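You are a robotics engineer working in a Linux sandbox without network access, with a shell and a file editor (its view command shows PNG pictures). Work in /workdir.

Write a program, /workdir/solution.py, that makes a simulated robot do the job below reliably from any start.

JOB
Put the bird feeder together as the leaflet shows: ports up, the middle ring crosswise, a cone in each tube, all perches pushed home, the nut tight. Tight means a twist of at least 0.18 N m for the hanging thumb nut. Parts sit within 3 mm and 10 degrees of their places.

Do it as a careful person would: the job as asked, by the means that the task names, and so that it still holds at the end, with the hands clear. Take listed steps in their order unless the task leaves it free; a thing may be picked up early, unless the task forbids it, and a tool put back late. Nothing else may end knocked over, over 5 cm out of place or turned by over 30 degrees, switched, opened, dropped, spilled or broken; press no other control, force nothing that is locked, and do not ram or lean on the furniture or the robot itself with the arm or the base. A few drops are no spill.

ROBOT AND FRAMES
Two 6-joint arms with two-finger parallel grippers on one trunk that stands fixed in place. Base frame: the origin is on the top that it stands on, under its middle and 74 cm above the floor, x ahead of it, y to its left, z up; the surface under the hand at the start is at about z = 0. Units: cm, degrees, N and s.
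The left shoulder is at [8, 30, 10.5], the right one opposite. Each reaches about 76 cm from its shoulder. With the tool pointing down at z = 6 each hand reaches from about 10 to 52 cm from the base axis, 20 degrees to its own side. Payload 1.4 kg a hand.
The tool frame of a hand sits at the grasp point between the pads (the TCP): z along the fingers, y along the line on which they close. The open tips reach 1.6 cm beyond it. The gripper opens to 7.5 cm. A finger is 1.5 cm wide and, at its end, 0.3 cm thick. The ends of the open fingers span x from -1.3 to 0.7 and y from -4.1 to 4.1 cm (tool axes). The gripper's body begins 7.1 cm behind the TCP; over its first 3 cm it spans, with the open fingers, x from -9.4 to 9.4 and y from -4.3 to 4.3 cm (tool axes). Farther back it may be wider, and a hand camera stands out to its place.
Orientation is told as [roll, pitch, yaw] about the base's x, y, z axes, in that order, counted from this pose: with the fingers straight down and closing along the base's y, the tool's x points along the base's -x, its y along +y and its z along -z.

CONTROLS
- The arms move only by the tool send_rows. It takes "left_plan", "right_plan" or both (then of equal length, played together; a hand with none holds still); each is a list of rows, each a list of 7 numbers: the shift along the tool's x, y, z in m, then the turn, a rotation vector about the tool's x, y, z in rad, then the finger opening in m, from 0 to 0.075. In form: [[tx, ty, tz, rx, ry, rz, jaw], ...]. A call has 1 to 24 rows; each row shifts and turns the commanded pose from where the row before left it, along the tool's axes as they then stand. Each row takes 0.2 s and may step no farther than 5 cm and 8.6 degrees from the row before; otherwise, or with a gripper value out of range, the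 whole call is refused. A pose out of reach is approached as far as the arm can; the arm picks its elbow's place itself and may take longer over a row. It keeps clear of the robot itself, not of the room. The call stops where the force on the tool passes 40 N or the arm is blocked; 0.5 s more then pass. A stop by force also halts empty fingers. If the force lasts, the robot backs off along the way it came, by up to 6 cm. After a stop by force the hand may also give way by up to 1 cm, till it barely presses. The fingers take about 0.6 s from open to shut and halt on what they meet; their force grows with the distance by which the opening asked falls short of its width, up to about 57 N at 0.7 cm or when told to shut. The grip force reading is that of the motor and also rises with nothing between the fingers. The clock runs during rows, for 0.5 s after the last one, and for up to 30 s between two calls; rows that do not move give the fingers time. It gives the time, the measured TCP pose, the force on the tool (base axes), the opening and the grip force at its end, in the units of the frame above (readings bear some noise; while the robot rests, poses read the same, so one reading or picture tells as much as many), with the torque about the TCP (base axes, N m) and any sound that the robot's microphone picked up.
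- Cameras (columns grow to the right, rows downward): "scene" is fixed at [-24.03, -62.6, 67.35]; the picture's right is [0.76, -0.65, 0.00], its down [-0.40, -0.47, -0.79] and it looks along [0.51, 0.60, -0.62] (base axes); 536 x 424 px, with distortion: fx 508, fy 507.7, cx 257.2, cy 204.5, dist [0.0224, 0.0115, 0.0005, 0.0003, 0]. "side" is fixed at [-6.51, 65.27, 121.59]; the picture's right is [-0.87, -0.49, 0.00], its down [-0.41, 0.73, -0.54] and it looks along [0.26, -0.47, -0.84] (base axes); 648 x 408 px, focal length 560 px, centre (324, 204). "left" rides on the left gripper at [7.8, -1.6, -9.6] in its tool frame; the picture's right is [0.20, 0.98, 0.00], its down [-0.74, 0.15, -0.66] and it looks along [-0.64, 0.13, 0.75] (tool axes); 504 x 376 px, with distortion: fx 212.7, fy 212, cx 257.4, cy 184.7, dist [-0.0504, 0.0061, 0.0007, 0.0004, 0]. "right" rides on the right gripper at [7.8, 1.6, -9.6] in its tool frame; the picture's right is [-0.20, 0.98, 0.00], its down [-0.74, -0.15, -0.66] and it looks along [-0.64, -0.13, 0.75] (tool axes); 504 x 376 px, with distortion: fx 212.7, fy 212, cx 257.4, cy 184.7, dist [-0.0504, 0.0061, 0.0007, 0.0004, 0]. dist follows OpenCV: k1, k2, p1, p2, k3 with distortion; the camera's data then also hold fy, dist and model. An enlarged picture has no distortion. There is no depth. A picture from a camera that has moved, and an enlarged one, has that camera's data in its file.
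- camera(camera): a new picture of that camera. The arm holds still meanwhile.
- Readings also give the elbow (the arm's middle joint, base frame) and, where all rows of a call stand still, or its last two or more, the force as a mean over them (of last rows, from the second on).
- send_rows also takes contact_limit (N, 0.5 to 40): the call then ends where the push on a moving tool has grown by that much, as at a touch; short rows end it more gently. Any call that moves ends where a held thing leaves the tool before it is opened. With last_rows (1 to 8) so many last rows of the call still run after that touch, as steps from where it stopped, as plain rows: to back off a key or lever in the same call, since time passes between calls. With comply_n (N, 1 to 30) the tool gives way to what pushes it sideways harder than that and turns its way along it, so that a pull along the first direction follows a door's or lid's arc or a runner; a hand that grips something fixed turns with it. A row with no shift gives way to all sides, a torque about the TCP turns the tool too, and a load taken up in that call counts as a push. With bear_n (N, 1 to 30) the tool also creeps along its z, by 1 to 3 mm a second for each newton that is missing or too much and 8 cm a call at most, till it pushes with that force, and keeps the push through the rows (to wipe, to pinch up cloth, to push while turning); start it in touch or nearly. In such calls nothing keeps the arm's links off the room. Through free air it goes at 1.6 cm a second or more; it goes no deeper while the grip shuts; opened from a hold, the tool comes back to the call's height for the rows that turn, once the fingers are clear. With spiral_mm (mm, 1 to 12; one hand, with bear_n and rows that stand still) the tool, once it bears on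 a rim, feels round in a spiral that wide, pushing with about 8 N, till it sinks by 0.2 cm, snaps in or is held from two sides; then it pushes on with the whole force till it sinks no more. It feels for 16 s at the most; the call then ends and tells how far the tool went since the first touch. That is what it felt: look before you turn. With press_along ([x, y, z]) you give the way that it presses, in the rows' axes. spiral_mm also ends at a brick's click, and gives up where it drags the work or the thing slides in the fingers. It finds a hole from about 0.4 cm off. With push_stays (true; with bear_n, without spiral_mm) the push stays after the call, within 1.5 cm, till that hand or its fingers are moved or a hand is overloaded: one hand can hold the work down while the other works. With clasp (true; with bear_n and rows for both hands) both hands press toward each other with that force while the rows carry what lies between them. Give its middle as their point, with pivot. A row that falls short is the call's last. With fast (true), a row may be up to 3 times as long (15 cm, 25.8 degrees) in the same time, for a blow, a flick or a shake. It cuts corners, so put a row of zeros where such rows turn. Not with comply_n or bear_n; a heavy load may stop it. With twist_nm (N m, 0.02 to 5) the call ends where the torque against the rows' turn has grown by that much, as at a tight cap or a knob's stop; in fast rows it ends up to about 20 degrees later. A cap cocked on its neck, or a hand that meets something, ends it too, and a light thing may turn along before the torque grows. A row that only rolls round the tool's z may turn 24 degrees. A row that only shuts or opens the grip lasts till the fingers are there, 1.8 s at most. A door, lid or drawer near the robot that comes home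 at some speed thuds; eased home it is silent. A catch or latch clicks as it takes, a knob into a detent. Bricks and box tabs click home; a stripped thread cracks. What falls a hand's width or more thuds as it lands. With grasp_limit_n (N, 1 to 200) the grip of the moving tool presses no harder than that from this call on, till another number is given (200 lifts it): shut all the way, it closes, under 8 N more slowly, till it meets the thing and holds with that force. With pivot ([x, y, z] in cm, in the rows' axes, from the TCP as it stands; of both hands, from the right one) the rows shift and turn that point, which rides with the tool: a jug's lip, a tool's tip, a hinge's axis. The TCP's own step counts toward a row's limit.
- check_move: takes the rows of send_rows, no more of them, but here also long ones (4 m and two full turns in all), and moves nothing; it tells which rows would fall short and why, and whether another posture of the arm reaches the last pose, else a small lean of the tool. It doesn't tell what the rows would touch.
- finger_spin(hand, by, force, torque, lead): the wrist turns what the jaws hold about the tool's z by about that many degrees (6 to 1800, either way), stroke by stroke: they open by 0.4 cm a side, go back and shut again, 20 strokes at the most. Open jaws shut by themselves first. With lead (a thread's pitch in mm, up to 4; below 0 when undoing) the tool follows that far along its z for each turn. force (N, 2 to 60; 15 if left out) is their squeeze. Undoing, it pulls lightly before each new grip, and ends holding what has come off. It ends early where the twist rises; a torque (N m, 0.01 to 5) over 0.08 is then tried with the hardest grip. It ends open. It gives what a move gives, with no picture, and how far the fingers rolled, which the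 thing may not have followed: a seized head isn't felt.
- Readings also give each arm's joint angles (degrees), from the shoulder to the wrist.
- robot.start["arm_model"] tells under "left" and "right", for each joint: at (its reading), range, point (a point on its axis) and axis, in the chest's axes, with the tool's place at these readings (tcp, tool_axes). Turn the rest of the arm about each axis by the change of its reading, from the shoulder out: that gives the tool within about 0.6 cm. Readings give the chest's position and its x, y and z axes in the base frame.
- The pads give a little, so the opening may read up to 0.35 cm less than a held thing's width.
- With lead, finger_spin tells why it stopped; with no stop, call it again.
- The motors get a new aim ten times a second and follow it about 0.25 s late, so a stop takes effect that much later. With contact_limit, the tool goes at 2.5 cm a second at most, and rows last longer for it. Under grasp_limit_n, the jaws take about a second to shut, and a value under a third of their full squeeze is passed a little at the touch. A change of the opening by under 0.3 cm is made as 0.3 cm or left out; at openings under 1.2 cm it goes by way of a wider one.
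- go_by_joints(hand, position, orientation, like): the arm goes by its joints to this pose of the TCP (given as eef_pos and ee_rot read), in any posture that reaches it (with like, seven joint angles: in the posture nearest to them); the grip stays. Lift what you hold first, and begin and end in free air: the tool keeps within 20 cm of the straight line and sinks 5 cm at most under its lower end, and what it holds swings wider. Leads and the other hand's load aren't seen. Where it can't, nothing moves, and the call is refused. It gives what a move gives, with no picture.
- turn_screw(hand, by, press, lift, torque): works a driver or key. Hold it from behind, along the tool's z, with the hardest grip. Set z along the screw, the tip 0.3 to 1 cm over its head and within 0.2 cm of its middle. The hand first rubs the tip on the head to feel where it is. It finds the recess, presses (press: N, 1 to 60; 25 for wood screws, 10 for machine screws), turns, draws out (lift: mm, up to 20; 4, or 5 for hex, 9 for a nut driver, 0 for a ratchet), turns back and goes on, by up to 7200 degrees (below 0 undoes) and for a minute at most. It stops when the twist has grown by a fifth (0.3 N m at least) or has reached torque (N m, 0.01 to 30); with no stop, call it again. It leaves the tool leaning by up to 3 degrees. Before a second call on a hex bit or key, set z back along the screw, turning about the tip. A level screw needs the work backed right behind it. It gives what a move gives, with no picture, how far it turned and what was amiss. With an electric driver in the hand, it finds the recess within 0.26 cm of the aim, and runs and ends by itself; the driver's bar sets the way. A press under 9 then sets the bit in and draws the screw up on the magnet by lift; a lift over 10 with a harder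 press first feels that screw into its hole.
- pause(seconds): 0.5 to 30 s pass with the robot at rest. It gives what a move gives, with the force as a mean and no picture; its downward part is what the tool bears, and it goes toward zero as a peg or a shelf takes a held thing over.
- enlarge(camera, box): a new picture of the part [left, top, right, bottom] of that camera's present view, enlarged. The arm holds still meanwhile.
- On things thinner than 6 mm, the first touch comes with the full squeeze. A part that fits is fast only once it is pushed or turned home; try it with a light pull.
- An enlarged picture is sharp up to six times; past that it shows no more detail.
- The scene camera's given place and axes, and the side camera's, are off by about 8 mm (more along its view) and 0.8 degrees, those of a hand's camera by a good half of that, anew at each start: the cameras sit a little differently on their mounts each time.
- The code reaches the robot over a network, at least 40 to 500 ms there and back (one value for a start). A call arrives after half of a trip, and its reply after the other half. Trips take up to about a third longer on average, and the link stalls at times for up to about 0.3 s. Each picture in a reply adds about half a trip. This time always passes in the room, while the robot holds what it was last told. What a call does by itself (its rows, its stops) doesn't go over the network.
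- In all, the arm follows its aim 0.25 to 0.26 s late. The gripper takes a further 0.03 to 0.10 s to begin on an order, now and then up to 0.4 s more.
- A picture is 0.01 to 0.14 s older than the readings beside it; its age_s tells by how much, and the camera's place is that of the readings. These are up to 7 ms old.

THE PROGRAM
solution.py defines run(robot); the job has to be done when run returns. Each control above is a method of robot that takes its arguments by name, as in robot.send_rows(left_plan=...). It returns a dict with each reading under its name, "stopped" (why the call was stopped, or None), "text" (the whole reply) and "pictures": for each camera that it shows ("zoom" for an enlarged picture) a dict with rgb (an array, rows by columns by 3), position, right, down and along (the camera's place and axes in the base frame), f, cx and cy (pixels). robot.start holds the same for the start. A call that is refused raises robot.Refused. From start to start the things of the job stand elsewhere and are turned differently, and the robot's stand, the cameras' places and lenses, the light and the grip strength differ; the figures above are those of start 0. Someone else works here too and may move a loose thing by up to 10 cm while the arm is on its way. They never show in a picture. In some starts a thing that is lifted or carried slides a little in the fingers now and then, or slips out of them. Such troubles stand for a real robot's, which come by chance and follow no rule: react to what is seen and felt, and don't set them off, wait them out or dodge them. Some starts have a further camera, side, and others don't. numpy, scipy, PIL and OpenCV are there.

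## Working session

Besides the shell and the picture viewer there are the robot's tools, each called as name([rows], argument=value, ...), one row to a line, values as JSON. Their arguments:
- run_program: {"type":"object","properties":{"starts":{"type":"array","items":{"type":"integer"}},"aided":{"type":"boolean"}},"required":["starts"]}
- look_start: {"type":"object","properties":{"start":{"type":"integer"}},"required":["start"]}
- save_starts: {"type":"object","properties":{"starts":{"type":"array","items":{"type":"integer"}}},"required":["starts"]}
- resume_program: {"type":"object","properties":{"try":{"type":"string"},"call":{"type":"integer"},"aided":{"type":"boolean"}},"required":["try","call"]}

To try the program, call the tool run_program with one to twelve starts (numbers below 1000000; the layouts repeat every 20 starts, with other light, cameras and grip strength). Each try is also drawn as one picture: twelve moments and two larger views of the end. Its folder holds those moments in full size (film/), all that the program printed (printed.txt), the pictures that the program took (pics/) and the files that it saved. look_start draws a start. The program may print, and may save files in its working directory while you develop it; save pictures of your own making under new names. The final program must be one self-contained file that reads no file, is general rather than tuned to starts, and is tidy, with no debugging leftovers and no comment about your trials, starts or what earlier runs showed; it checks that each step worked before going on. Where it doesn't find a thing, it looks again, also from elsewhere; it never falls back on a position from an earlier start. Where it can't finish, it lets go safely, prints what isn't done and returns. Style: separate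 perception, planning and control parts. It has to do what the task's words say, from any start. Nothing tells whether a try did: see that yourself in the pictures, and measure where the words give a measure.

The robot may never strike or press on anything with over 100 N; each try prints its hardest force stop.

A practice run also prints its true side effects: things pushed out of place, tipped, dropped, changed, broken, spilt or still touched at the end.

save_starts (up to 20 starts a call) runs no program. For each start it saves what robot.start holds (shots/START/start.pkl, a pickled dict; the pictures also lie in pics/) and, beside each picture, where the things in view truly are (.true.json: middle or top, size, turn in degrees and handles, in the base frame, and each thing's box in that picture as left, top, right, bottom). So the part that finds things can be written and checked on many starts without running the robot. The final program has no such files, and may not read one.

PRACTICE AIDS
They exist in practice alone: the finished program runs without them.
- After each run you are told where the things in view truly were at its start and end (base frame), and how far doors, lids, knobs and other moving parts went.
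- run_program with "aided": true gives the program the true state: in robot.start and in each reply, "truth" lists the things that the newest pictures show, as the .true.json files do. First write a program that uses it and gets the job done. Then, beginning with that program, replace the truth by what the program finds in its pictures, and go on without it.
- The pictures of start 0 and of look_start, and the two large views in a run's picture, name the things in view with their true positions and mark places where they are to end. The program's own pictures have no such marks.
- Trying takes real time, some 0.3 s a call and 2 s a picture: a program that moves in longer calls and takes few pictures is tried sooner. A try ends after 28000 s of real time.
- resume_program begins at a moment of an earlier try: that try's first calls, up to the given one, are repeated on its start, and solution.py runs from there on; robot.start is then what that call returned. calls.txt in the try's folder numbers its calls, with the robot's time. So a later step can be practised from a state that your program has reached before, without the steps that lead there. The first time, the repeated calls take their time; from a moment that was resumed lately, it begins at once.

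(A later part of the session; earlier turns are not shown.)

```bash
cd /workdir && cat src/20_camera.py src/30_fit.py
```

```text
# ======================================================================================
# Perception: pictures and the calibration of the arms
# ======================================================================================

def doubt(shifts, degrees):
    """How far a pose may be off, along and about three axes."""
    return np.r_[np.ones(3) * shifts, np.radians(np.ones(3) * degrees)]


CAMERA_DOUBT = doubt(0.7, 0.4)
VIEW_DOUBT = doubt(0.07, 0.15)
SURE = doubt(0.003, 0.01)


class View:
    """A picture with its lens and the pose of its camera (x right, y down, z ahead)."""

    def __init__(self, picture):
        self.rgb = np.ascontiguousarray(picture["rgb"], np.uint8)
        self.size = np.array(self.rgb.shape[1::-1])
        self.focal = np.array([picture["f"], picture.get("fy", picture["f"])], float)
        self.centre = np.array([picture["cx"], picture["cy"]], float) - 0.5
        self.lens = np.array(picture.get("dist", np.zeros(5)), float)
        axes = orthonormal([picture["right"], picture["down"], picture["along"]])
        self.pose = make_pose(axes, picture["position"])
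        self.hand = self.q = None       # the arm that carries the camera, and its joint readings
        self.blinds = []                # (shape, pose) of the fingers when it was taken
        self._ridges = {}

    @property
    def eye(self):
        return self.pose[:3, 3]

    def move(self, change):
        self.pose = change @ self.pose
        self.blinds = [(shape, change @ pose) for shape, pose in self.blinds[:3]] + self.blinds[3:]

    def project(self, points):
        local = (np.asarray(points) - self.eye) @ self.pose[:3, :3]
        depth = np.maximum(local[..., 2], 1e-3)
        x, y = np.clip(local[..., 0] / depth, -3, 3), np.clip(local[..., 1] / depth, -3, 3)
        k1, k2, p1, p2, k3 = self.lens
        r2 = x * x + y * y
        radial = 1 + r2 * (k1 + r2 * (k2 + r2 * k3))
        bent = [x * radial + 2 * p1 * x * y + p2 * (r2 + 2 * x * x),
                y * radial + 2 * p2 * x * y + p1 * (r2 + 2 * y * y)]
        return np.stack(bent, -1) * self.focal + self.centre

    def local_rays(self, pixels):
        bent = (np.reshape(pixels, (-1, 1, 2)) - self.centre) / self.focal
        flat = cv2.undistortPointsIter(bent, np.eye(3), self.lens, None, None, (3, 30, 1e-9))
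        return unit(np.c_[flat[:, 0], np.ones(len(flat))])

    def on_level(self, pixels, height):
        """Where the pixels' rays meet the level plane at that height."""
        rays = self.local_rays(pixels) @ self.pose[:3, :3].T
        return self.eye + rays * ((height - self.eye[2]) / np.minimum(rays[:, 2:], -1e-3))

    def shows(self, pixels, border=0):
        return np.all((pixels >= border) & (pixels <= self.size - 1 - border), axis=-1)

    def frame(self, points):
        """The part of the picture, of its own proportions, that holds the points."""
        pixels = np.clip(self.project(points), 0, self.size)
        half = self.size / 2 * np.clip(((np.ptp(pixels, axis=0) + 30) / self.size).max(), 1 / 6, 1)
        middle = np.clip((pixels.min(0) + pixels.max(0)) / 2, half, self.size - half)
        return [int(round(edge)) for edge in (*(middle - half), *(middle + half))]

    @cached_property
    def hsv(self):
        return cv2.cvtColor(cv2.GaussianBlur(np.float32(self.rgb / 255), (0, 0), 1), cv2.COLOR_RGB2HSV)

    @cached_property
    def free(self):
        """1 for each pixel that the camera's own fingers leave free, else 0."""
        free = np.ones(self.rgb.shape[:2], np.float32)
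        for shape, pose in self.blinds[:2]:
            for corners in self.project(transform(pose, shape.faces)):
                cv2.fillConvexPoly(free, np.int32(corners), 0)
        return cv2.erode(free, np.ones((5, 5)))

    @cached_property
    def edges(self):
        """Each pixel's colour gradient, as its size times (cos, sin) of twice its direction."""
        smooth = cv2.GaussianBlur(np.float32(self.rgb + 8.0) ** 0.7, (0, 0), 1.0)
        smooth = smooth @ np.float32([[0.6, 0.6, 0.6], [1.4, -1.4, 0], [0.8, 0.8, -1.6]]).T
        right, down = cv2.Scharr(smooth, -1, 1, 0), cv2.Scharr(smooth, -1, 0, 1)
        doubled = np.dstack([np.sum(right ** 2 - down ** 2, 2), 2 * np.sum(right * down, 2)])
        return doubled / np.sqrt(norm(doubled, axis=2, keepdims=True) + 1e-6)

    @cached_property
    def grain(self):
        """The strength of edges that are mere noise."""
        return max(2.5 * np.percentile(norm(self.edges[::3, ::3], axis=2), 20), 5)

    def ridges(self, width):
        """The crests of the edges, of strength 1 at most, fading off over so many pixels."""
        width = max(1, round(width))
        if width not in self._ridges:
            size = norm(self.edges, axis=2)
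            angle = np.arctan2(self.edges[..., 1], self.edges[..., 0]) / 2
            slopes = [np.int16(size * along) for along in (np.cos(angle), np.sin(angle))]
            crest = cv2.Canny(*slopes, 1.5 * self.grain, 2.5 * self.grain, L2gradient=True) > 0
            crest[0, 0] = True
            gap, nearest = cv2.distanceTransformWithLabels(np.uint8(~crest), cv2.DIST_L2, 3,
                                                           labelType=cv2.DIST_LABEL_PIXEL)
            crests = self.edges[crest] / (size[crest, None] + 0.5 * self.grain)
            fading = np.exp(-0.25 * (gap[..., None] / width) ** 2)
            self._ridges[width] = np.float32(crests[nearest - 1] * fading)
        return self._ridges[width]


def find_features(view):
    """Rays (camera axes) and descriptors of the picture's features."""
    grey = cv2.cvtColor(view.rgb, cv2.COLOR_RGB2GRAY)
    points, descriptors = cv2.SIFT_create(1200, contrastThreshold=0.02).detectAndCompute(grey, None)
    if len(points) < 2:
        return np.zeros((0, 3)), np.zeros((0, 128))
    rays = view.local_rays(np.array([point.pt for point in points]) - 0.25)
    return rays, np.sqrt(descriptors / descriptors.sum(1, keepdims=True))


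def match_features(first, second):
    """Pairs of rays that see the same spot of the room from two places."""
    if min(len(first[0]), len(second[0])) < 20:
        return None
    likeness = first[1] @ second[1].T
    best = likeness.argmax(1)
    gaps = np.sqrt(np.maximum(2 - 2 * np.partition(likeness, -2, axis=1)[:, -2:], 0))
    sure = (gaps[:, 1] < 0.8 * gaps[:, 0]) & (likeness.argmax(0)[best] == np.arange(len(best)))
    sure &= norm(first[0] - second[0][best], axis=1) > 0.015       # not riding with the camera
    a, b = first[0][sure], second[0][best[sure]]
    if len(a) < 14:
        return None
    _, fits = cv2.findEssentialMat(a[:, :2] / a[:, 2:], b[:, :2] / b[:, 2:], np.eye(3),
                                   cv2.RANSAC, 0.999, 0.006, 300)
    if fits is None or fits.sum() < 12:
        return None
    return a[fits[:, 0] > 0], b[fits[:, 0] > 0]


def epipolar_system(pose_a, pose_b, rays_a, rays_b, scale):
    """Normal equations in two cameras' steps that bring matched rays to meet, and their misses."""
    a, b = rays_a @ pose_a[:3, :3].T, rays_b @ pose_b[:3, :3].T
    baseline = pose_b[:3, 3] - pose_a[:3, 3]
    across_a, across_b = np.cross(baseline, a), np.cross(baseline, b)
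    size = np.sqrt(np.sum(across_a ** 2 + across_b ** 2, 1, keepdims=True))
    miss = np.sum(across_a * b, 1, keepdims=True) / size
    by_shift = np.cross(a, b) - miss / size * (np.cross(a, across_a) + np.cross(b, across_b))
    weight = 1 / np.hypot(2 * scale, 2 * miss)
    rows = np.c_[-by_shift, np.cross(across_b, a), by_shift, np.cross(b, across_a)] * weight / size
    return rows.T @ rows, rows.T @ (miss * weight)[:, 0], miss[:, 0]


def match_views(views):
    """(first view, second view, matched rays) for all pairs of views that overlap."""
    features = [find_features(view) for view in views]
    pairs = [(i, j, match_features(features[i], features[j]))
             for i, j in itertools.combinations(range(len(views)), 2)]
    return [(i, j, rays) for i, j, rays in pairs if rays is not None]


def calibrate_arms(arms, views, pairs):
    """Finds what the readings of each arm are off by, such that all the hands' views agree.

    Returns, for each arm, the joints' offsets, the camera's pose on the tool and the shift of the
    arm's foot; None if the pictures don't tell.
    """
    if len(pairs) < len(views):
        return None
    arm_doubt = np.r_[np.radians([2, 1, 1, 4, 4, 4]), CAMERA_DOUBT, [1.5, 1.5, 0.4]]
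    play = np.radians([0.1, 0.05, 0.05, 0.05, 0.1, 0.1])
    stiffness = np.r_[np.tile(arm_doubt, len(arms)), np.tile(play, len(views))] ** -2
    values = np.zeros(len(stiffness))
    by_arm, by_view = values[:15 * len(arms)].reshape(-1, 15), values[15 * len(arms):].reshape(-1, 6)
    for scale in np.r_[np.geomspace(0.05, 0.0015, 12), [0.0015] * 12]:
        poses, chain_rule = [], np.zeros((len(views), 6, len(values)))
        for i, view in enumerate(views):
            k = [arm.name for arm in arms].index(view.hand)
            chain, mount = arms[k].motors, nudged(arms[k].camera, by_arm[k, 6:12])
            q = view.q + by_arm[k, :6] + chain.sag(view.q) + by_view[i]
            pose, by_joint = chain.jacobian(q, mount)
            poses.append(shift(by_arm[k, 12:]) @ pose)
            by_mount = np.kron(np.eye(2), pose[:3, :3] @ mount[:3, :3].T)
            chain_rule[i, :, 15 * k:15 * k + 15] = np.c_[by_joint, by_mount, np.eye(6, 3)]
            chain_rule[i, :, 15 * len(arms) + 6 * i:][:, :6] = by_joint
        curvature, slope, misses = np.zeros((6 * len(views),) * 2), np.zeros(6 * len(views)), []
        for i, j, rays in pairs:
            block, pull, miss = epipolar_system(poses[i], poses[j], *rays, scale)
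            places = np.r_[6 * i:6 * i + 6, 6 * j:6 * j + 6]
            curvature[np.ix_(places, places)] += block
            slope[places] += pull
            misses.append(miss)
        chain_rule = chain_rule.reshape(-1, len(values))
        values -= np.linalg.solve(chain_rule.T @ curvature @ chain_rule + np.diag(stiffness),
                                  chain_rule.T @ slope + stiffness * values)
    print("cal", len(pairs), np.degrees(np.median(np.abs(np.concatenate(misses)))).round(3), np.degrees(by_view.std(0)), *[f"\n   {np.degrees(v[:6])} {v[6:9]} {np.degrees(v[9:12])} {v[12:]}" for v in by_arm])  # DEV
    if np.median(np.abs(np.concatenate(misses))) > 0.003:
        return None
    return [(v[:6], nudged(arm.camera, v[6:12]), v[12:]) for arm, v in zip(arms, by_arm)]


def triangulate(views, pairs):
    """The spots of the room where matched rays meet at a fair angle."""
    spots = []
    for i, j, rays in pairs:
        a, b = rays[0] @ views[i].pose[:3, :3].T, rays[1] @ views[j].pose[:3, :3].T
        baseline, normal = views[j].eye - views[i].eye, np.cross(a, b)
        depth = np.sum(np.cross(baseline, b) * normal, 1) / np.sum(normal ** 2, 1)
        good = (norm(normal, axis=1) > 0.2) & (depth > 12) & (np.abs(unit(normal) @ baseline) < 0.3)
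        spots.append((views[i].eye + a * depth[:, None])[good])
    return np.concatenate(spots)


# ======================================================================================
# Perception: fitting shapes to the edges in pictures
# ======================================================================================

@dataclass(eq=False)
class Guess:
    """Where a shape is thought to be. Its doubt counts along the given axes."""
    shape: Shape
    pose: np.ndarray
    doubt: np.ndarray
    axes: np.ndarray = field(default_factory=lambda: np.eye(3))
    support: float = 0.0                # the share of its edges that the pictures show


def unhidden(points, view, blinds):
    """Which points are in the picture with none of the (shape, pose) in front of them."""
    seen = view.shows(view.project(points), 2) & ((points - view.eye) @ view.pose[:3, 2] > 1)
    for shape, pose in blinds:
        back = inverse(pose)
        seen[seen] = ~shape.hides(transform(back, points[seen]), transform(back, view.eye))
    return seen


def visible_marks(shape, pose, view, others=(), most=400):
    marks = shape.outline(transform(inverse(pose), view.eye))
    marks = marks[view.shows(view.project(transform(pose, shape.marks[marks])))]
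    marks = np.random.default_rng(0).permutation(marks)[:most]
    blinds = [*view.blinds, *others, (shape, pose)]
    return marks[unhidden(transform(pose, shape.marks[marks]), view, blinds)]


def project_marks(shape, pose, marks, view):
    """Their places, their pixels, the edges' normals there, and the pixels along these per cm."""
    points, tangents = transform(pose, shape.marks[marks]), shape.tangents[marks] @ pose[:3, :3].T
    pixels = view.project(points)
    normals = unit(view.project(points + 0.01 * tangents) - pixels)[:, ::-1] * [1, -1]
    across = unit(np.cross(points - view.eye, tangents))
    gain = np.sum((view.project(points + 0.01 * across) - pixels) * normals, 1) / 0.01
    return points, pixels, normals, across * gain[:, None]


def read_pixels(image, pixels):
    return cv2.remap(image, pixels.astype(np.float32), None, cv2.INTER_LINEAR)


def edge_strength(edges, pixels, normals):
    """For rows of pixels, each row with one normal: how strong an edge runs across it."""
    doubled = np.c_[normals[:, 0] ** 2 - normals[:, 1] ** 2, 2 * normals[:, 0] * normals[:, 1]]
    return np.einsum("nkd,nd->nk", read_pixels(edges, pixels), doubled)


def nearest_edges(view, pixels, normals, reach):
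    """How many pixels along each normal the likeliest edge lies, and how sure that is."""
    span = np.ceil(min(2.5 * reach.max(), 40)) + 1
    steps = np.arange(-span, span + 1)
    across = pixels[:, None] + steps[:, None] * normals[:, None]
    along = normals[:, None, ::-1] * [1, -1]
    line = sum(edge_strength(view.edges, across + k * along, normals) for k in (-2.5, 0, 2.5)) / 2
    before, here, after = line[:, :-2], line[:, 1:-1], line[:, 2:]
    peak = (here >= before) & (here > after) & (here > view.grain)
    offsets = steps[1:-1] + (after - before) / np.where(peak, 4 * here - 2 * before - 2 * after, 1e9)
    sureness = np.where(peak, 1 - view.grain / np.maximum(here, view.grain), 0)
    sureness *= np.exp(-0.5 * (offsets / reach[:, None]) ** 2)
    best = np.arange(len(pixels)), sureness.argmax(1)
    return offsets[best], sureness[best]


def fit(guesses, views, reach=0.15, view_doubts=None):
    """Moves the guesses till their edges lie on those in the views, from about reach cm off."""
    bodies = [*guesses, *views]
    starts = [body.pose for body in bodies]
    axes = [np.kron(np.eye(2), guess.axes) for guess in guesses] + [np.eye(6)] * len(views)
    view_doubts = view_doubts or [VIEW_DOUBT if len(views) > 1 else SURE] * len(views)
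    stiffness = np.concatenate([guess.doubt for guess in guesses] + view_doubts) ** -2
    steps = np.zeros((len(bodies), 6))
    pairs = list(itertools.product(enumerate(guesses), enumerate(views, len(guesses))))
    for lap, slack in enumerate(np.r_[np.geomspace(reach, 0.02, 9), 0.02, 0.02, 0.02]):
        if lap % 6 == 0:
            marks = [visible_marks(guess.shape, guess.pose, view,
                                   [(other.shape, other.pose) for other in guesses if other is not guess])
                     for (_, guess), (_, view) in pairs]
        curvature, slope = np.diag(stiffness), -stiffness * steps.ravel()
        found, sought = np.zeros((2, len(guesses)))
        for ((i, guess), (j, view)), chosen in zip(pairs, marks):
            if len(chosen) < 3:
                continue
            points, pixels, normals, gains = project_marks(guess.shape, guess.pose, chosen, view)
            spread = np.hypot(slack * norm(gains, axis=1), 0.9)
            offsets, sureness = nearest_edges(view, pixels, normals, spread)
            rows = np.zeros((len(chosen), *steps.shape))
            rows[:, i] = np.c_[gains, np.cross(points - guess.pose[:3, 3], gains)] @ axes[i]
            rows[:, j] = -np.c_[gains, np.cross(points - view.eye, gains)]
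            rows = rows.reshape(len(chosen), -1)
            weighted = rows.T * sureness / spread ** 2 * min(1, 60 / len(chosen))
            curvature, slope = curvature + weighted @ rows, slope + weighted @ offsets
            found[i], sought[i] = found[i] + sureness.sum(), sought[i] + len(chosen)
        steps += np.linalg.solve(curvature, slope).reshape(steps.shape)
        for body, start, frame, step in zip(bodies, starts, axes, steps):
            body.pose = nudged(start, frame @ step)
    for guess, share in zip(guesses, found / np.maximum(sought, 20)):
        guess.support = share
    DEV.fit(guesses, views, marks)  # DEV
    for view, start in zip(views, starts[len(guesses):]):
        view.pose = start


def scan(shape, pose, views, offsets, blur, most=150):
    """How well the shape's edges meet those in the views when it is shifted by each offset."""
    total, count = np.zeros(len(offsets)), 0
    for view in views:
        marks = visible_marks(shape, pose, view, most=most)
        if len(marks) > 2:
            points, _, normals, gains = project_marks(shape, pose, marks, view)
            ridges = view.ridges(blur * np.median(norm(gains, axis=1)))
            strength = edge_strength(ridges, view.project(points[:, None] + offsets), normals)
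            total, count = total + np.sum(np.maximum(strength, 0) ** 2, 0), count + len(marks)
    return total / max(count, 20)


def lattice(first, second, radius, step):
    """Offsets on a square grid along two directions."""
    ticks = np.arange(-int(radius / step), int(radius / step) + 1) * step
    return (ticks[:, None, None] * first + ticks[:, None] * second).reshape(-1, 3)


def slab(radius, step):
    """Offsets on three level grids, close over each other."""
    return np.concatenate([lattice(X, Y, radius, step) + height * Z for height in (-0.24, 0, 0.24)])


def best_match(shape, poses, views, offsets, blur, loyalty=0.0):
    """The score and the pose that the views bear out best, of the poses shifted by the offsets.

    With loyalty, the first pose as it stands wins unless another is better by that share.
    """
    matches, lengths = [], norm(offsets, axis=1)
    for pose in poses:
        strangeness = np.maximum(np.sqrt(lengths / max(lengths.max(), 0.1)), 0.4 * bool(matches))
        scores = scan(shape, pose, views, offsets, blur) * (1 - loyalty * strangeness)
        matches.append((scores.max(), shift(offsets[scores.argmax()]) @ pose))
    return max(matches, key=lambda match: match[0])
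```

```bash
cd /workdir && cat src/40_find.py
```

```text
# ======================================================================================
# Perception: finding the things
# ======================================================================================

CELL = 0.25
TABLE = np.dstack([*np.mgrid[4:62:CELL, -76:76:CELL], np.zeros((232, 608))])
TEAL = (165, 0.08, 0.45), (205, 0.34, 1)
STANDING = doubt([0.5, 0.5, 0.15], [1, 1, 8])
RESTING = doubt([0.5, 0.5, 0.25], [0.3, 0.3, 6])
UPRIGHT = doubt([0.5, 0.5, 0.25], 0.3)
IN_HAND = doubt([0.3, 0.1, 0.3], [3, 6, 5])


def coloured(view, colour):
    """1 for each pixel of that colour, else 0."""
    return np.float32(cv2.inRange(view.hsv, *map(np.float32, colour)) > 0)


def colour_map(views, colour, height):
    """For each cell of the table, the share of the views that show the colour at that height."""
    cells, votes, weights = TABLE + height * Z, 0, 0
    for view in views:
        pixels, rays = view.project(cells), view.eye - cells
        weight = read_pixels(view.free, pixels) * (-rays @ view.pose[:3, 2] > 1)
        weight *= np.maximum(rays[..., 2], 0) / norm(rays, axis=2) ** 3 * view.focal[0] ** 2
        votes, weights = votes + weight * read_pixels(coloured(view, colour), pixels), weights + weight
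    return np.float32(votes / (weights + 2))


def spot_dish(views):
    """Roughly where the base stands, by its wide green dish; None if no view shows it."""
    window = round(1.4 * DISH_RADIUS / CELL)
    share = cv2.blur(colour_map(views, BASE.colour, 1.2), (window, window))
    share[(TABLE[..., 0] < 12) | (TABLE[..., 0] > 52) | (np.abs(TABLE[..., 1]) > 45)] = 0
    print("dish", share.max())  # DEV
    return TABLE.reshape(-1, 3)[share.argmax()] if share.max() > 0.45 else None


def find_trays(views):
    """The corners of each tray, anticlockwise."""
    teal = np.uint8(colour_map(views, TEAL, TRAY_RIM - 0.2) > 0.5)
    teal = cv2.morphologyEx(teal, cv2.MORPH_CLOSE, np.ones((3, 3)))
    trays = []
    for outline in cv2.findContours(teal.T.copy(), cv2.RETR_EXTERNAL, cv2.CHAIN_APPROX_SIMPLE)[0]:
        if cv2.contourArea(outline) * CELL ** 2 > 300:
            trays.append(TABLE[0, 0, :2] + CELL * cv2.boxPoints(cv2.minAreaRect(outline)))
    return trays


def colour_spots(kind, views):
    """Places where something of the kind's colour and size lies, the likeliest first."""
    share = colour_map(views, kind.colour, TRAY_FLOOR + transform(kind.rests[0], kind.middle)[2])
    wider = round((2 * kind.radius + 1.5) / CELL)
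    share = cv2.morphologyEx(share, cv2.MORPH_TOPHAT, np.ones((wider, wider)))
    share = cv2.GaussianBlur(share, (0, 0), 0.5 * kind.span / CELL)
    peaks = (share == cv2.dilate(share, np.ones((9, 9)))) & (share > 0.25 * kind.radius / kind.span)
    return TABLE[peaks][np.argsort(-share[peaks])]


def best_views(views, point, count):
    """The views that show the point in most detail."""
    showing = [view for view in views if unhidden(point[None], view, view.blinds)[0]]
    return sorted(showing, key=lambda view: norm(point - view.eye) / view.focal[0])[:count]


def ways_to_lie(kind, rests, spot):
    return [shift(spot) @ turn(Z, yaw) @ rest for rest in rests
            for yaw in range(0, kind.period if rest[2, 2] == 1 else 180 if kind in (PERCH, TUBE) else 360, 10)]


def match_near(kind, rests, spot, views, radius):
    """How well the views show such a part lying within radius of the spot, and its pose."""
    step = np.clip(kind.radius / 6, 0.2, 0.3)
    return best_match(kind.shape, ways_to_lie(kind, rests, spot), views, lattice(X, Y, radius, step), 0.6 * step)


def find_resting(kind, spot, views):
    """A guess, from close views, at the way in which such a part lies near the spot."""
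    matches = [best_match(kind.shape, [pose], views, slab(1.8, 0.15), 0.1) for pose in ways_to_lie(kind, kind.rests, spot)]
    guesses = [Guess(kind.shape, pose, RESTING) for _, pose in sorted(matches, key=lambda match: -match[0])[:8]]
    for guess in guesses:
        fit([guess], views)
    print("   resting", [(round(heading(g.pose[:3, 2])) if g.pose[2, 2] < 0.9 else "up", round(float(g.support), 2)) for g in guesses])  # DEV
    return max(guesses, key=lambda guess: guess.support)


def tint(kind, pose, views):
    """The share of such a part's surface that has its colour in the views."""
    points, shares = transform(pose, kind.shape.sample(300)), [np.zeros(1)]
    for view in views:
        pixels = view.project(points[unhidden(points, view, [*view.blinds, (kind.shape, pose)])])
        if len(pixels):
            shares.append(read_pixels(coloured(view, kind.colour), pixels[None])[0])
    return np.concatenate(shares).mean()


def seek(kind, rests, views, scene, count):
    """Guesses at so many parts of the kind, apart from the known parts, the best first."""
    if kind is TUBE:
        spots, radius = TABLE[::24, ::24].reshape(-1, 3), 3.2
        spots = spots[scene.inside_trays(spots) > -1]
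    else:
        spots, radius = colour_spots(kind, views)[:count + 8], 1
    matches = [match_near(kind, rests, spot, best_views(views, spot + Z, 4), radius)
               for spot in spots + scene.level(spots)[:, None] * Z if scene.vacant(spot + Z, -radius)]
    found = []
    for _, pose in sorted(matches, key=lambda match: -match[0]):
        middle = transform(pose, kind.middle)
        apart = all(norm(transform(other.pose, kind.middle) - middle) > 1.5 * kind.radius for other in found)
        if len(found) < count + 2 and apart and scene.vacant(middle, 0.5 * kind.radius):
            found.append(Guess(kind.shape, pose, STANDING))
            fit(found[-1:], best_views(views, middle, 5))
    found.sort(key=lambda guess: -guess.support)
    print("  seek", kind.name, " ".join("%.2f/%.2f(%.1f %.1f %.2f)" % (g.support, tint(kind, g.pose, best_views(views, g.pose[:3, 3] + Z, 5)), *transform(g.pose, kind.middle)) for g in found))  # DEV
    return [guess for guess in found[:count] if guess.support > kind.proof]


def find_leaflet(spots):
    """Points all over the upright board that most of the high spots lie on; None without one."""
    spots = spots[(spots[:, 2] > 3) & (spots[:, 2] < 35) & (spots[:, 0] > 35) & (spots[:, 0] < 75)]
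    chance, best = np.random.default_rng(0), spots[:0]
    for _ in range(300 * (len(spots) > 60)):
        a, b, c = chance.choice(spots, 3, replace=False)
        normal = unit(np.cross(b - a, c - a))
        if abs(normal[0]) > 0.6:
            best = max(best, spots[np.abs((spots - a) @ normal) < 0.7], key=len)
    if len(best) < 60:
        return None
    normal = np.linalg.svd(best - best.mean(0), full_matrices=False)[2][2]
    across = unit(np.cross(Z, normal))
    up = np.cross(normal, across)
    foot = best.mean(0) - up * best.mean(0)[2] / up[2]
    left, right = np.percentile((best - foot) @ across, [2, 98])
    print("leaflet", len(spots), len(best), foot, up, left, right)  # DEV
    return np.array([foot + a * across + b * up
                     for a in np.arange(left - 6, right + 7, 1.5) for b in np.arange(0, 36, 1.5)])


def find_base(views, lean):
    """A guess at the base, free to lean by about so many degrees; None if the views don't show it."""
    spot = spot_dish(views)
    if spot is None:
        return None
    views = list({*best_views(views, spot + Z, 5), *best_views(views, spot + 22 * Z, 4)})
    guess = Guess(BASE.shape, match_near(BASE, BASE.rests, spot, views, 2)[1], doubt(1, [lean, lean, 8]))
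    fit([guess], views, 0.4)
    print("  base", guess.pose[:3, 3], round(guess.support, 2))  # DEV
    return guess


def table_tilt(scene):
    """The change of frame that brings the parts, as they were seen, to lie on the level table."""
    middles = np.array([part.middle for part in scene.parts])
    rise = [part.middle[2] - transform(scene.rested(part.kind, part.pose), part.kind.middle)[2]
            for part in scene.parts]
    rows = np.c_[middles[:, :2], np.ones(len(rise))]
    slope = np.linalg.solve(rows.T @ rows + np.diag([10, 10, 0]), rows.T @ rise)
    print("level", np.degrees(slope[:2]), slope[2].round(2), rise - rows @ slope)  # DEV
    return nudged(np.eye(4), np.array([0, 0, -slope[2], -slope[1], slope[0], 0]))


def spins(part, angles):
    """The part's pose, and the same turned about the vertical by these angles where that shows."""
    angles = angles if part.kind.period > 1 or abs(part.place[2, 2]) < 0.9 else ()
    return [shift(part.middle) @ turn(Z, angle) @ shift(-part.middle) @ part.place for angle in (0, *angles)]


def find_lying(part, view):
    """A guess at a part that lies about where it was seen before."""
    _, pose = best_match(part.kind.shape, spins(part, (-10, -5, 5, 10)), [view], slab(1.5, 0.12), 0.08, 0.1)
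    guess = Guess(part.kind.shape, pose, RESTING)
    fit([guess], [view], 0.1)
    print("   lying", part.kind.name, difference(guess.pose, part.place) / doubt(1, 1), "%.2f/%.2f" % (guess.support, tint(part.kind, guess.pose, [view])))  # DEV
    return guess


def find_stack(base, views, radius=1.5, angle=16):
    """A guess at the base with what is on it, shifted and turned by so much at most."""
    shape = base.kind.shape
    guess = Guess(shape, best_match(shape, [base.place], views, slab(radius, 0.14), 0.09, 0.1)[1], UPRIGHT)
    fit([guess], views, 0.12)
    if base.kind is not BASE:
        perches = shape.only((norm(shape.marks[:, :2], axis=1) > 3) & (np.abs(shape.marks[:, 2] - 9) < 7))
        poses = [guess.pose @ turn(Z, yaw) for yaw in sorted(range(-angle, angle + 1), key=abs)]
        guess.pose = best_match(perches, poses, views, lattice(X, Y, 0.1, 0.1), 0.08, 0.15)[1]
        fit([guess], views, 0.08)
    print("   stack", difference(guess.pose, base.place) / doubt(1, 1), "%.2f" % guess.support)  # DEV
    return guess


def match_held(part, view):
    """The pose of a part that may have slid or turned in the fingers, by its own hand's view."""
    tool, shape = part.carrier.place, part.kind.shape
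    pivot = tool @ shift(FINGER_TIPS)
    poses = [pivot @ turn(Y, pitch) @ inverse(pivot) @ part.place @ turn(Z, spin)
             for pitch in (0, -6, 6, -12, 12) for spin in ((0, -4, 4, -8, 8) if part.kind.period > 1 else (0,))]
    return best_match(shape, poses, [view], lattice(tool[:3, 0], tool[:3, 2], 1.0, 0.1), 0.07, 0.25)[1]


def find_held(part, view):
    guess = Guess(part.kind.shape, match_held(part, view), IN_HAND, part.carrier.place[:3, :3])
    fit([guess], [view], 0.1)
    print("   held", part.kind.name, difference(inverse(part.carrier.place) @ guess.pose, part.pose) / doubt(1, 1), "%.2f/%.2f" % (guess.support, tint(part.kind, guess.pose, [view])), part.carrier.width)  # DEV
    return guess


def relate(part, target, own_view, other_view, loose=True):
    """Sees a held part and its target in two views: that of its own hand and that of the other.

    The two arms' reckonings differ a little, so the target is told in that of the part's arm.
    A part that is still loose of its target may have slid in the fingers. Returns the guesses at both.
    """
    offsets = np.mgrid[-8:9, -8:9, -8:9].reshape(3, -1).T * 0.12
    pose = match_held(part, own_view) if loose else part.place
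    if target.carrier:
        target_pose = match_held(target, other_view)
    else:
        _, target_pose = best_match(target.kind.shape, [target.place], [other_view],
                                    lattice(X, Y, 1.2, 0.12), 0.07, 0.15)
    scores = (scan(part.kind.shape, pose, [other_view], offsets, 0.07)
              + scan(target.kind.shape, target_pose, [own_view], -offsets, 0.07))
    offset = offsets[np.argmax(scores * (1 - 0.2 * np.sum(offsets ** 2, 1)))]
    other_view.move(shift(-offset))
    axes = np.linalg.svd(unit(pose[:3, 3] - own_view.eye)[None])[2].T
    guesses = [Guess(part.kind.shape, pose, doubt([0.2, 0.02, 0.02], [0.3, 1, 1]) * (1 if loose else 0.3), axes),
               Guess(target.kind.shape, shift(-offset) @ target_pose, doubt(0.3, 1 if target.carrier else 0.4))]
    fit(guesses, [own_view, other_view], 0.08, [SURE, doubt(0.3, 0.4)])
    print("      relate", offset, scores.max().round(2), np.array([g.support for g in guesses]), difference(guesses[0].pose, part.place) / doubt(1, 1))  # DEV
    return guesses


def perch_depth(ring, side, view):
    """How deep a perch is in the ring's socket, by a view from its side; None if there is none."""
    offsets = np.mgrid[-7:8, -7:8, -7:8].reshape(3, -1).T * 0.14
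    whole = ring.kind.shape.joined(PERCH.shape, socket_pose(side, SOCKET_DEPTH))
    guess = Guess(whole, best_match(whole, [ring.place], [view], offsets, 0.08, 0.1)[1], doubt(0.3, 1))
    fit([guess], [view], 0.1)
    mouth = guess.pose @ socket_pose(side, 0)
    axis = mouth[:3, 2]
    offsets = lattice(axis, 0.2 * unit(np.cross(axis, ring.middle - view.eye)), 1.0, 0.04) - 0.8 * axis
    score, pose = best_match(PERCH_END, [mouth], [view], offsets, 0.04)
    print("   depth", round(guess.support, 2), round(score, 2), (inverse(mouth) @ pose)[:3, 3])  # DEV
    return -(inverse(mouth) @ pose)[2, 3] if score > 0.25 else None


def find_threaded(part, base, views):
    """A guess at a part that may be anywhere on the rod above its present pose."""
    for view in views:
        view.move(base.place @ inverse(find_stack(base, [view], angle=0).pose))
    rise = np.arange(-0.3, ROD_TOP - part.place[2, 3], 0.15)
    offsets = (lattice(X, Y, 0.3, 0.15) + rise[:, None, None] * Z).reshape(-1, 3)
    leans = [shift(part.middle) @ turn(direction(azimuth), lean) @ shift(-part.middle) @ part.place
             for azimuth in range(0, 360, 45) for lean in (7, 15)]
    _, pose = best_match(part.kind.shape, spins(part, (-5, 5)) + leans, views, offsets, 0.08, 0.25)
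    guesses = [Guess(part.kind.shape, pose, doubt(0.2, 3)), Guess(base.kind.shape, base.place, SURE)]
    fit(guesses, views, 0.1, [doubt(0.2, 0.3)] * len(views))
    e = inverse(part.place) @ guesses[0].pose; print("   seated", e[:3, 3], np.degrees(e[:2, 2]), round(heading(e[:3, 0])), np.array([g.support for g in guesses]))  # DEV
    return guesses[0]


def base_shift(base, view):
    """Where the view shows the base, if that is plainly not where it was; else None."""
    near, _ = best_match(base.kind.shape, [base.place], [view], lattice(X, Y, 2.5, 0.25), 0.15)
    far, pose = best_match(base.kind.shape, [base.place], [view], lattice(X, Y, 12, 0.3), 0.15)
    DEV.notes.append(("shift", DEV.calls, view.hand, near, far, pose[:3, 3] - base.place[:3, 3]))  # DEV
    return pose if far > 1.3 * near + 0.05 else None
```

```bash
cd /workdir && cat src/50_space.py src/55_plan.py
```

```text
# ======================================================================================
# Planning: free space and paths
# ======================================================================================

def balls(points, radius):
    spheres = np.full((np.size(points) // 3, 4), float(radius))
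    spheres[:, :3] = points
    return spheres


def rod_of_balls(start, end, count, radius):
    return balls(start + np.arange(count)[:, None] / (count - 1) * (end - start), radius)


FINGER_BALLS = balls(np.r_[FINGERS[1].marks[::5], FINGERS[1].sample(30)], 0.15)
PALM_BALLS = np.r_[
    balls(np.linspace((-8.9, -3.8, -6.7), (-8.9, 3.8, -6.7), 13), 0.5),
    balls(list(itertools.product((-7.9, -4.4, -0.9), (-2.8, 0, 2.8), [-8.0])), 1.8),
    balls(np.linspace((-4.4, 0, -11), (-4.4, 0, -18), 3), 3.2),
    balls([(-8, 0, -10.5)], 1.8)]
PLATE = np.array(list(itertools.product((-2, 2), (-9, -6, 6, 9), [-5.8])))


class Body:
    """An arm in one posture, as balls: where it truly is, or where its motors' readings put it."""

    def __init__(self, arm, q, opening=OPEN, told=False):
        links = arm.motors.links(q - arm.offsets) if told else arm.chain.links(q)
        self.tool, (foot, shoulder, elbow, wrist, cross, _), axes = links
        camera = arm.mount[:3, 3]
        finger = FINGER_BALLS + [0, opening / 2, 0, 0]
        gripper = np.vstack([finger, finger * [1, -1, 1, 1], PALM_BALLS, balls(camera, 1.6),
                             balls(camera - (0.4, 0, 1.6), 1.9), rod_of_balls((-1, 0, -11.7), camera, 6, 0.7)])
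        gripper[:, :3] = transform(self.tool, gripper[:, :3])
        motor = ((cross - wrist) @ axes[4]) * axes[4]
        self.fingers = gripper[:2 * len(finger)]
        self.hand = np.vstack([self.fingers[::5], gripper[2 * len(finger):], balls(wrist, 5),
                               rod_of_balls(cross + 0.2 * motor, cross + 0.8 * motor, 2, 3.9)])
        self.moving = np.vstack([self.hand, balls(elbow, 6), rod_of_balls(elbow + 3 * Z, wrist, 8, 5)])
        self.upper = np.vstack([balls(foot + PLATE, 2), balls([foot - 2 * Z, shoulder - 1.6 * Z], 5.6),
                                rod_of_balls(shoulder, elbow, 10, 4.6)])
        self.all = np.vstack([self.moving, self.upper])


def gap_between(first, second):
    return (cdist(first[:, :3], second[:, :3]) - first[:, 3:] - second[:, 3]).min()


def arms_gap(arm, q, other_q):
    """How far two arms are apart, in truth and by the readings that the robot itself goes by."""
    return min(gap_between(Body(arm, q, arm.opening, told).all,
                           Body(arm.partner, other_q, arm.partner.opening, told).all) for told in (False, True))


TRUNK_BALLS = np.r_[balls(np.linspace((0, 0, 8), (0, 0, 60), 20), 3), balls((0, 0, 2), 6.5)]
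LEVERS = np.array([45, 45, 40, 28, 22, 13])     # about how far a joint moves the hand, per radian
FAR = 5.0


def travel(start, goal):
    return norm((goal - start) * LEVERS)


def screened(points, eye, spheres):
    """Which of the points the balls hide from the eye."""
    rays, centres = points - eye, spheres[:, :3] - eye
    along = np.clip(unit(rays) @ centres.T, 0, norm(rays, axis=1, keepdims=True))
    return np.any(np.sum(centres ** 2, 1) - 2 * along * (unit(rays) @ centres.T) + along ** 2 < spheres[:, 3] ** 2, 1)


class Space:
    """The room that one arm has among the things, and beside the other arm in the given postures."""

    def __init__(self, arm, scene, without=(), partner=None):
        self.arm, self.scene, other = arm, scene, arm.partner
        parts = [part for part in scene.parts if part not in without]
        carriers = (None, other) if partner is None else (None,)
        self.things = cKDTree(np.concatenate([scene.fixtures] + [part.points for part in parts
                                                                 if part.carrier in carriers]))
        self.robot = [np.concatenate([TRUNK_BALLS] + [Body(other, q, other.opening, told).all
                                                      for q in ([other.q] if partner is None else partner)])
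                      for told in (False, True)]
        self.load = np.concatenate([np.zeros((0, 3))] + [transform(part.pose, part.kind.points)
                                                         for part in parts if part.carrier is arm])

    def gap(self, spheres):
        """How far the balls are from all things, up to FAR."""
        return self.things.query(spheres[:, :3], distance_upper_bound=2 * FAR + 1)[0] - spheres[:, 3]

    def clearance(self, q, opening=None):
        opening = self.arm.opening if opening is None else opening
        body = Body(self.arm, q, opening)
        load = balls(transform(body.tool, self.load[::3]), 0.1)
        own = min(gap_between(np.vstack([body.hand, load]), body.upper),
                  gap_between(np.vstack([body.moving, load]), self.robot[False]))
        if own < FAR + 2:
            told = Body(self.arm, q, opening, True)
            own = min(own + 0.5, gap_between(told.hand, told.upper), gap_between(told.moving, self.robot[True]))
        moving = np.vstack([body.moving, body.fingers, load, body.upper[-6:]])
        floor = moving[:, 2] - moving[:, 3] + 0.3
        floor -= self.scene.level(moving) if floor.min() < FAR else 0
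        return min(FAR, own - 0.6, floor.min(), self.gap(moving).min())

    def advance(self, start, goal, needs):
        """The last posture on the straight way to the goal that keeps the clearance needs(q)."""
        way, gone, last = max(travel(start, goal), 1e-6), 0, start
        while last is not goal:
            q = start + (goal - start) * gone / way if gone < way else goal
            spare = self.clearance(q) - needs(q)
            if spare < 0:
                break
            last, gone = q, gone + 0.6 + 0.8 * spare
        return last

    def route(self, start, goal, margin):
        """Joint waypoints of a free way to the goal, or None. Grows a tree from either end."""
        ends = [(q, self.clearance(q) - 0.3) for q in (start, goal)]

        def needs(q):
            return min(margin, *(gap + 0.04 * margin * travel(end, q) for end, gap in ends))

        if self.advance(start, goal, needs) is goal:
            return [goal]
        chain, trees = self.arm.chain, [[[start]], [[goal]]]
        for attempt in range(700):
            spot = start + (goal - start) * CHANCE.random()
            spot += CHANCE.normal(size=6) * CHANCE.uniform(2, min(8 + attempt / 6, 35)) / LEVERS
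            spot, branches = np.clip(spot, chain.low + 0.05, chain.high - 0.05), {}
            for k in (attempt % 2, 1 - attempt % 2):
                branch = min(trees[k], key=lambda way: travel(way[-1], spot))
                end = self.advance(branch[-1], spot, needs)
                branches[k] = branch + [end if end is spot else 0.2 * branch[-1] + 0.8 * end]
                if end is not spot and travel(branch[-1], end) < 1.5:
                    break
                trees[k].append(branches[k])
                spot = branches[k][-1]
            if len(branches) == 2 and branches[0][-1] is branches[1][-1]:
                return self.shortened(branches[0] + branches[1][-2::-1], needs)[1:]
        return None

    def shortened(self, way, needs):
        """Cuts the corners of a way, and leaves out the waypoints that aren't needed."""
        for _ in range(12 * len(way)):
            if len(way) < 3:
                break
            k = CHANCE.integers(1, len(way) - 1)
            before, after = way[k - 1], way[k + 1]
            inner = CHANCE.dirichlet((1, 4, 1)) @ way[k - 1:k + 2]
            if self.advance(before, after, needs) is after:
                del way[k]
            elif self.advance(inner, after, needs) is after and self.advance(inner, before, needs) is before:
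                way[k] = inner
        return way

    def comfort(self, tool, opening=None, clearance=0.0):
        """From 0 to 1, how far a pose is from joint limits and from touching; 0 if it won't do."""
        q = self.arm.chain.reach(tool)
        if q is None:
            return 0
        room = self.clearance(q, opening) - clearance
        return 0 if room < 0 else min(0.4 + 0.5 * room, 1) * np.clip(0.3 + self.arm.chain.ease(q) / 25, 0.1, 1)


# ======================================================================================
# Planning: where to look from, how to grasp, where to work
# ======================================================================================

SIGHT = np.array([1.8, 0, 3.0])         # the camera has a free view through this point of the tool
HOVER = shift(4.5 * Z)
CHANCE = np.random.default_rng(0)


def climb(merit, low, high, draws=1000, steps=120):
    """The values in these bounds with the highest merit found; None if none has any."""
    starts = CHANCE.uniform(low, high, (draws, len(low)))
    peaks = []
    for best, values in sorted(((merit(values), values) for values in starts), key=lambda peak: -peak[0])[:4]:
        for size in np.geomspace(0.06, 0.01, steps):
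            step = np.clip(values + CHANCE.normal(0, size * np.subtract(high, low)), low, high)
            best, values = max((best, values), (merit(step), step), key=lambda peak: peak[0])
        peaks.append((best, values))
    best, values = max(peaks, key=lambda peak: peak[0])
    print("   climb", merit.__qualname__.split(".")[0], np.array([peak[0] for peak in peaks]), values.round())  # DEV
    return values if best > 0 else None


def aimed(arm, target, aside, tilt, lean, roll, distance):
    """A pose of the hand from which its camera looks at the target."""
    eye = arm.camera[:3, 3]
    return (hand_pose(target, heading(target - arm.foot) + aside, tilt) @ turn(X, lean) @ turn(Z, roll)
            @ shift(-eye - distance * unit(SIGHT - eye)))


def detail(view, points):
    """From 0 to 1, how well a view shows each of these points of the table."""
    rays = view.eye - points
    free = read_pixels(view.free, view.project(points)[None])[0] * (-rays @ view.pose[:3, 2] > 1)
    return free * np.minimum(1, np.maximum(unit(rays)[:, 2], points[:, 2] > 8) * 900 / np.sum(rays ** 2, 1))


def survey_postures(space, points, count, tilts=(-25, 30), clearance=3.5):
    """Postures whose views between them show the points several times over."""
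    arm, options = space.arm, []
    for _ in range(6000):
        tool = aimed(arm, CHANCE.choice(points), *CHANCE.uniform((-180, tilts[0], -30, 0, 23), (180, tilts[1], 30, 0, 34)))
        if len(options) < 10 * count + 20 and space.comfort(tool, clearance=clearance) > 0.45:
            options.append((arm.chain.reach(tool), detail(arm.prospect(tool), points)))
    wanted, chosen = np.ones(len(points)), []
    while options and len(chosen) < count:
        q, shown = options.pop(np.argmax([wanted @ shown for _, shown in options]))
        wanted *= 1 - 0.5 * shown
        chosen.append(q)
    return chosen


def tour(start, postures):
    """The postures in an order that keeps the way short."""
    order, left = [start], list(postures)
    while left:
        order.append(left.pop(np.argmin([travel(order[-1], q) for q in left])))
    return order[1:]


def grasp_at(point, azimuth, tilt):
    """The hand with its finger tips either side of the point."""
    return hand_pose(point, azimuth, tilt) @ shift((-np.clip(tilt / 75, -0.5, 0.56), 0, -1.58))


def grasp_of(kind, azimuth, tilt, foot=(0, 0, 0)):
    """The hand that holds such a part upright with its foot there."""
    return grasp_at(foot + kind.grip * Z + kind.bite * direction(azimuth), azimuth, tilt)


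def opening_for(kind):
    return min(OPEN, kind.width + 1.8)


def crossing(scene, arm, spot):
    """By how many degrees the arm has to swing past the base to get there."""
    inward = -np.sign(arm.foot[1])
    return max(0, inward * (heading(spot - arm.foot) - heading(scene.base.middle - arm.foot)))


def ease_of(space, tool, opening):
    """How comfortable it is to come down to a pose from above."""
    ease = space.comfort(tool, opening, 0.2)
    ease = ease and min(ease, *(space.comfort(shift(height * Z) @ tool, opening, 0.2)
                                for height in (1.5, 3, HOVER[2, 3])))
    return ease / (1 + crossing(space.scene, space.arm, tool[:3, 3]) / 20)


def meeting(scene, ring, perch, side):
    """Poses of the ring and of the perch in its socket's mouth that suit both arms."""
    arms = holder, pusher = ring.carrier, perch.carrier
    spaces = [Space(arm, scene, partner=[]) for arm in arms]
    mouth = socket_pose(side, 0)
    across = heading((inverse(ring.pose @ mouth))[:3, 1]) - heading(inverse(perch.pose)[:3, 2])

    def poses(values):
        *spot, aside, tilt, roll, twist = values
        place = hand_pose(spot, heading(spot - holder.foot) + aside, tilt) @ turn(Z, roll) @ ring.pose
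        return place, mouth @ turn(Z, across + twist)

    def merit(values):
        place, seat = poses(values)
        tools = [place @ inverse(ring.pose)] + [place @ seat @ shift(out * Z) @ inverse(perch.pose) for out in (-1.8, 4)]
        postures, ease = [], 1
        for arm, tool in zip((holder, pusher, pusher), tools):
            postures.append(arm.chain.reach(tool, -20))
            if postures[-1] is None:
                return -9
            ease = min(ease, arm.chain.ease(postures[-1]) / 26)
        if ease < 0.3:
            return ease - 5
        gap = arms_gap(holder, *postures[:2])
        room = min(spaces[0].clearance(postures[0]), spaces[1].clearance(postures[1]),
                   spaces[1].clearance(postures[2]) + 1)
        if min(gap - 0.8, room - 1.5) < 0:
            return min(gap - 0.8, room - 1.5) / 5
        off_base = norm(((place @ seat)[:3, 3] - scene.base.middle)[:2])
        return (ease + min(gap / 2, 1) + room / FAR + 0.3 * min(off_base / 14, 1) - 2.3
                - 0.004 * sum(crossing(scene, arm, values[:3]) for arm in arms)
                - 0.01 * values[2] - 0.5 * np.sin(np.radians(values[6])) ** 2)

    values = climb(merit, (12, -28, 6, -80, 0, -150, -90), (48, 28, 35, 80, 90, 150, 270), 2500)
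    if values is None:
        raise Trouble("no room to bring a perch to its ring")
    return poses(values)


def lookout(space, points, distances, liking=lambda eye: 1, blinds=()):
    """A posture from which the camera sees all the points, the present one if that will do."""
    arm = space.arm

    def worth(tool):
        q, view = arm.chain.reach(tool), arm.prospect(tool)
        if q is None:
            return -9
        seen = view.shows(view.project(points), 15) & unhidden(points, view, [*view.blinds, *blinds])
        lack = np.mean(~seen) + max(0, 1 - space.clearance(q, OPEN) / 2.5) + max(0, 1 - arm.chain.ease(q) / 8)
        return liking(view.eye) - 0.3 - (1 + 3 * lack if lack else 0)

    def pose(values):
        return aimed(arm, points.mean(0) + values[:3], *values[3:])

    if worth(arm.goal) > 0.5 and norm(arm.prospect(arm.goal).eye - points.mean(0)) < distances[1] + 3:
        return arm.q_goal
    values = climb(lambda values: worth(pose(values)), (-8, -8, -10, -90, 0, -25, -40, distances[0]),
                   (8, 8, 10, 90, 85, 25, 40, distances[1]), 400, 60)
    return None if values is None else arm.chain.reach(pose(values))


def sidestep(space):
    """A posture near the present one that is well clear of everything."""
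    arm = space.arm

    def merit(change):
        q = arm.q_goal + change
        spare = min(space.clearance(q) - 3, (arm.chain.ease(q) - 5) / 5, 1)
        return spare + (1 - travel(arm.q_goal, q) / 60 if spare > 0 else 0)

    change = climb(merit, [-0.8] * 6, [0.8] * 6, 150, 40)
    return arm.home if change is None else arm.q_goal + change


def top_grasps(part):
    """(liking, pose of the hand) for taking a part from above."""
    axis = part.place[:3, 2]
    if part.kind is PERCH:
        under = 0.6 if part.middle[2] > 1.5 else 0.25
        return [(1 - (abs(tilt + 12) + abs(lean)) / 100, shift(part.middle) @ turn(axis, lean)
                 @ grasp_at(end * axis - under * Z, heading(end * axis), tilt))
                for end in (0.5, -0.5) for tilt in (0, -10, -20) for lean in range(-30, 31, 10)]
    foot, yaw = part.place[:3, 3], heading(part.place[:3, 0])
    if abs(axis[2]) < 0.9:
        return [(1 - (abs(tilt) + abs(lean)) / 100, shift(part.middle) @ turn(axis, lean)
                 @ grasp_at(0.3 * axis - 0.5 * Z, heading(end * axis), tilt))
                for end in (1, -1) for tilt in (0, 15, -15) for lean in range(-30, 31, 15)]
    if part.kind in RINGS:
        return [(1 - (abs(tilt) + abs(aside)) / 100, grasp_at(foot + 0.5 * Z, yaw + side + aside, tilt))
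                for side in (0, 180) for aside in range(-45, 46, 15) for tilt in range(-30, 21, 10)]
    return [(1 - abs(tilt) / 150, grasp_at(foot + part.kind.grip * Z, azimuth, tilt))
            for azimuth in range(0, 360, 15) for tilt in range(-30, 31, 15)]


def threading_ways(scene, kind, seat):
    """(ease, arm, grasp, yaw of the part) for bringing a part down the rod to that pose."""
    foot, ways = scene.base.place[:3, 3], []
    for arm in scene.arms:
        space = Space(arm, scene, without=[scene.held_by(arm), scene.base], partner=[])
        for tilt, azimuth in itertools.product(kind.tilts, range(-120, 121, 6)):
            ease = min(space.comfort(grasp_of(kind, azimuth, tilt, foot + height * Z), OPEN, 0.6)
                       for height in np.linspace(seat[2, 3], ROD_TOP + 2.5, 4))
            aside = wrapped(azimuth - heading(seat[:3, 0]), 180) if kind.period > 1 else 0
            if ease and abs(aside) < 58:
                ease *= 1 - (abs(aside) + abs(wrapped(azimuth - heading(foot - arm.foot)))) / 400
                ways.append((ease, arm, grasp_of(kind, aside, tilt), azimuth - aside))
    return sorted(ways, key=lambda way: -way[0])


def stroke_range(scene, arm, tilt):
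    """The azimuths at which a hand with that tilt begins and ends a clockwise stroke round the nut."""
    space = Space(arm, scene, without=[part for part in scene.parts if part.kind is NUT], partner=[])
    spots = transform(scene.base.place, np.outer((NUT_SEAT, ROD_TOP + 1), Z))

    def free(azimuth):
        postures = [arm.chain.reach(grasp_of(NUT, azimuth, tilt, spot)) for spot in spots]
        return all(q is not None and arm.chain.ease(q) > 8 and space.clearance(q, 4) > 0.3 for q in postures)

    runs = [list(run) for is_free, run in itertools.groupby(range(150, -151, -3), free) if is_free]
    widest = max(runs, key=len, default=[0])
    return widest[0], widest[-1]


def holding(part, spot, yaw):
    """The pose of the hand that holds its part upright at the spot."""
    return shift(spot) @ turn(Z, yaw) @ inverse(part.pose)


def handiest(scene, parts, ways):
    """(arm, part, its pose, grasp, yaw on the rod) for taking up one of the parts in one of the ways.

    A part looks the same from several sides, so its pose may be told as turned. None if no way will do.
    """
    distinct = {}
    for ease, arm, grasp, yaw in ways:
        distinct.setdefault((arm, grasp.round(3).tobytes()), (ease, arm, grasp, yaw))
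    options = []
    for part in parts:
        spaces = {arm: Space(arm, scene, without=[part], partner=[]) for arm in scene.arms}
        for angle in range(0, 360, max(part.kind.period, 10)):
            pose = part.place @ turn(Z, angle)
            options += [(ease * ease_of(spaces[arm], pose @ grasp, opening_for(part.kind)), arm, part, pose, grasp, yaw)
                        for ease, arm, grasp, yaw in distinct.values()]
    best = max(options, key=lambda option: option[0])
    print("   handiest", best[1].name, round(best[0], 2), round(best[-1]))  # DEV
    return best[1:] if best[0] else None


def staging_place(scene, part, taker, grasp):
    """Where a held part can be set down so that an arm can take it up with that grasp, or None."""
    giver, opening = part.carrier, opening_for(part.kind)
    spaces = [Space(arm, scene, without=[part], partner=[]) for arm in (giver, taker)]
    corners, outline = np.concatenate(scene.trays), part.kind.points[::5]

    def place(values):
        spot = np.r_[values[:2], 0]
        azimuth = heading(spot - taker.foot) + values[2]
        return shift(spot + scene.level(spot[None]) * Z) @ turn(Z, azimuth - heading(grasp[:3, 2])) @ part.rest

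    def turned(values):
        return place(values) @ turn(Z, values[3] // part.kind.period * part.kind.period)

    def merit(values):
        room = min(3, spaces[0].gap(balls(transform(place(values), outline), 0)).min())
        ease = ease_of(spaces[1], place(values) @ grasp, opening) if room > 1.2 else 0
        return ease and ease * room * ease_of(spaces[0], turned(values) @ inverse(part.pose), opening)

    values = climb(merit, (*corners.min(0) - 3, -60, 0), (*corners.max(0) + 3, 60, 359), 3000, 40)
    return None if values is None else turned(values)


def spare_place(scene, part):
    """Where a held part can be set down out of the way."""
    arm, kind = part.carrier, part.kind
    space, corners = Space(arm, scene, without=[part], partner=[]), np.concatenate(scene.trays)
    if kind is PERCH:
        return part.origin
    lying = make_pose(part.origin[:3, :3], part.rest[:3, 3] * Z)

    def place(values):
        spot = np.r_[values[:2], 0]
        return shift(spot + scene.level(spot[None]) * Z) @ turn(Z, values[2]) @ lying

    def merit(values):
        room = min(FAR, space.gap(balls(transform(place(values), kind.points[::5]), 0)).min())
        ease = ease_of(space, place(values) @ inverse(part.pose), opening_for(kind)) if room > 1.2 else 0
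        return ease * room / (1 + norm(values[:2] - part.middle[:2]) / 50)

    values = climb(merit, (*corners.min(0), 0), (*corners.max(0), 360), 2000, 40)
    if values is None:
        raise Trouble(f"no room to set the {kind.name} down")
    return place(values)
```

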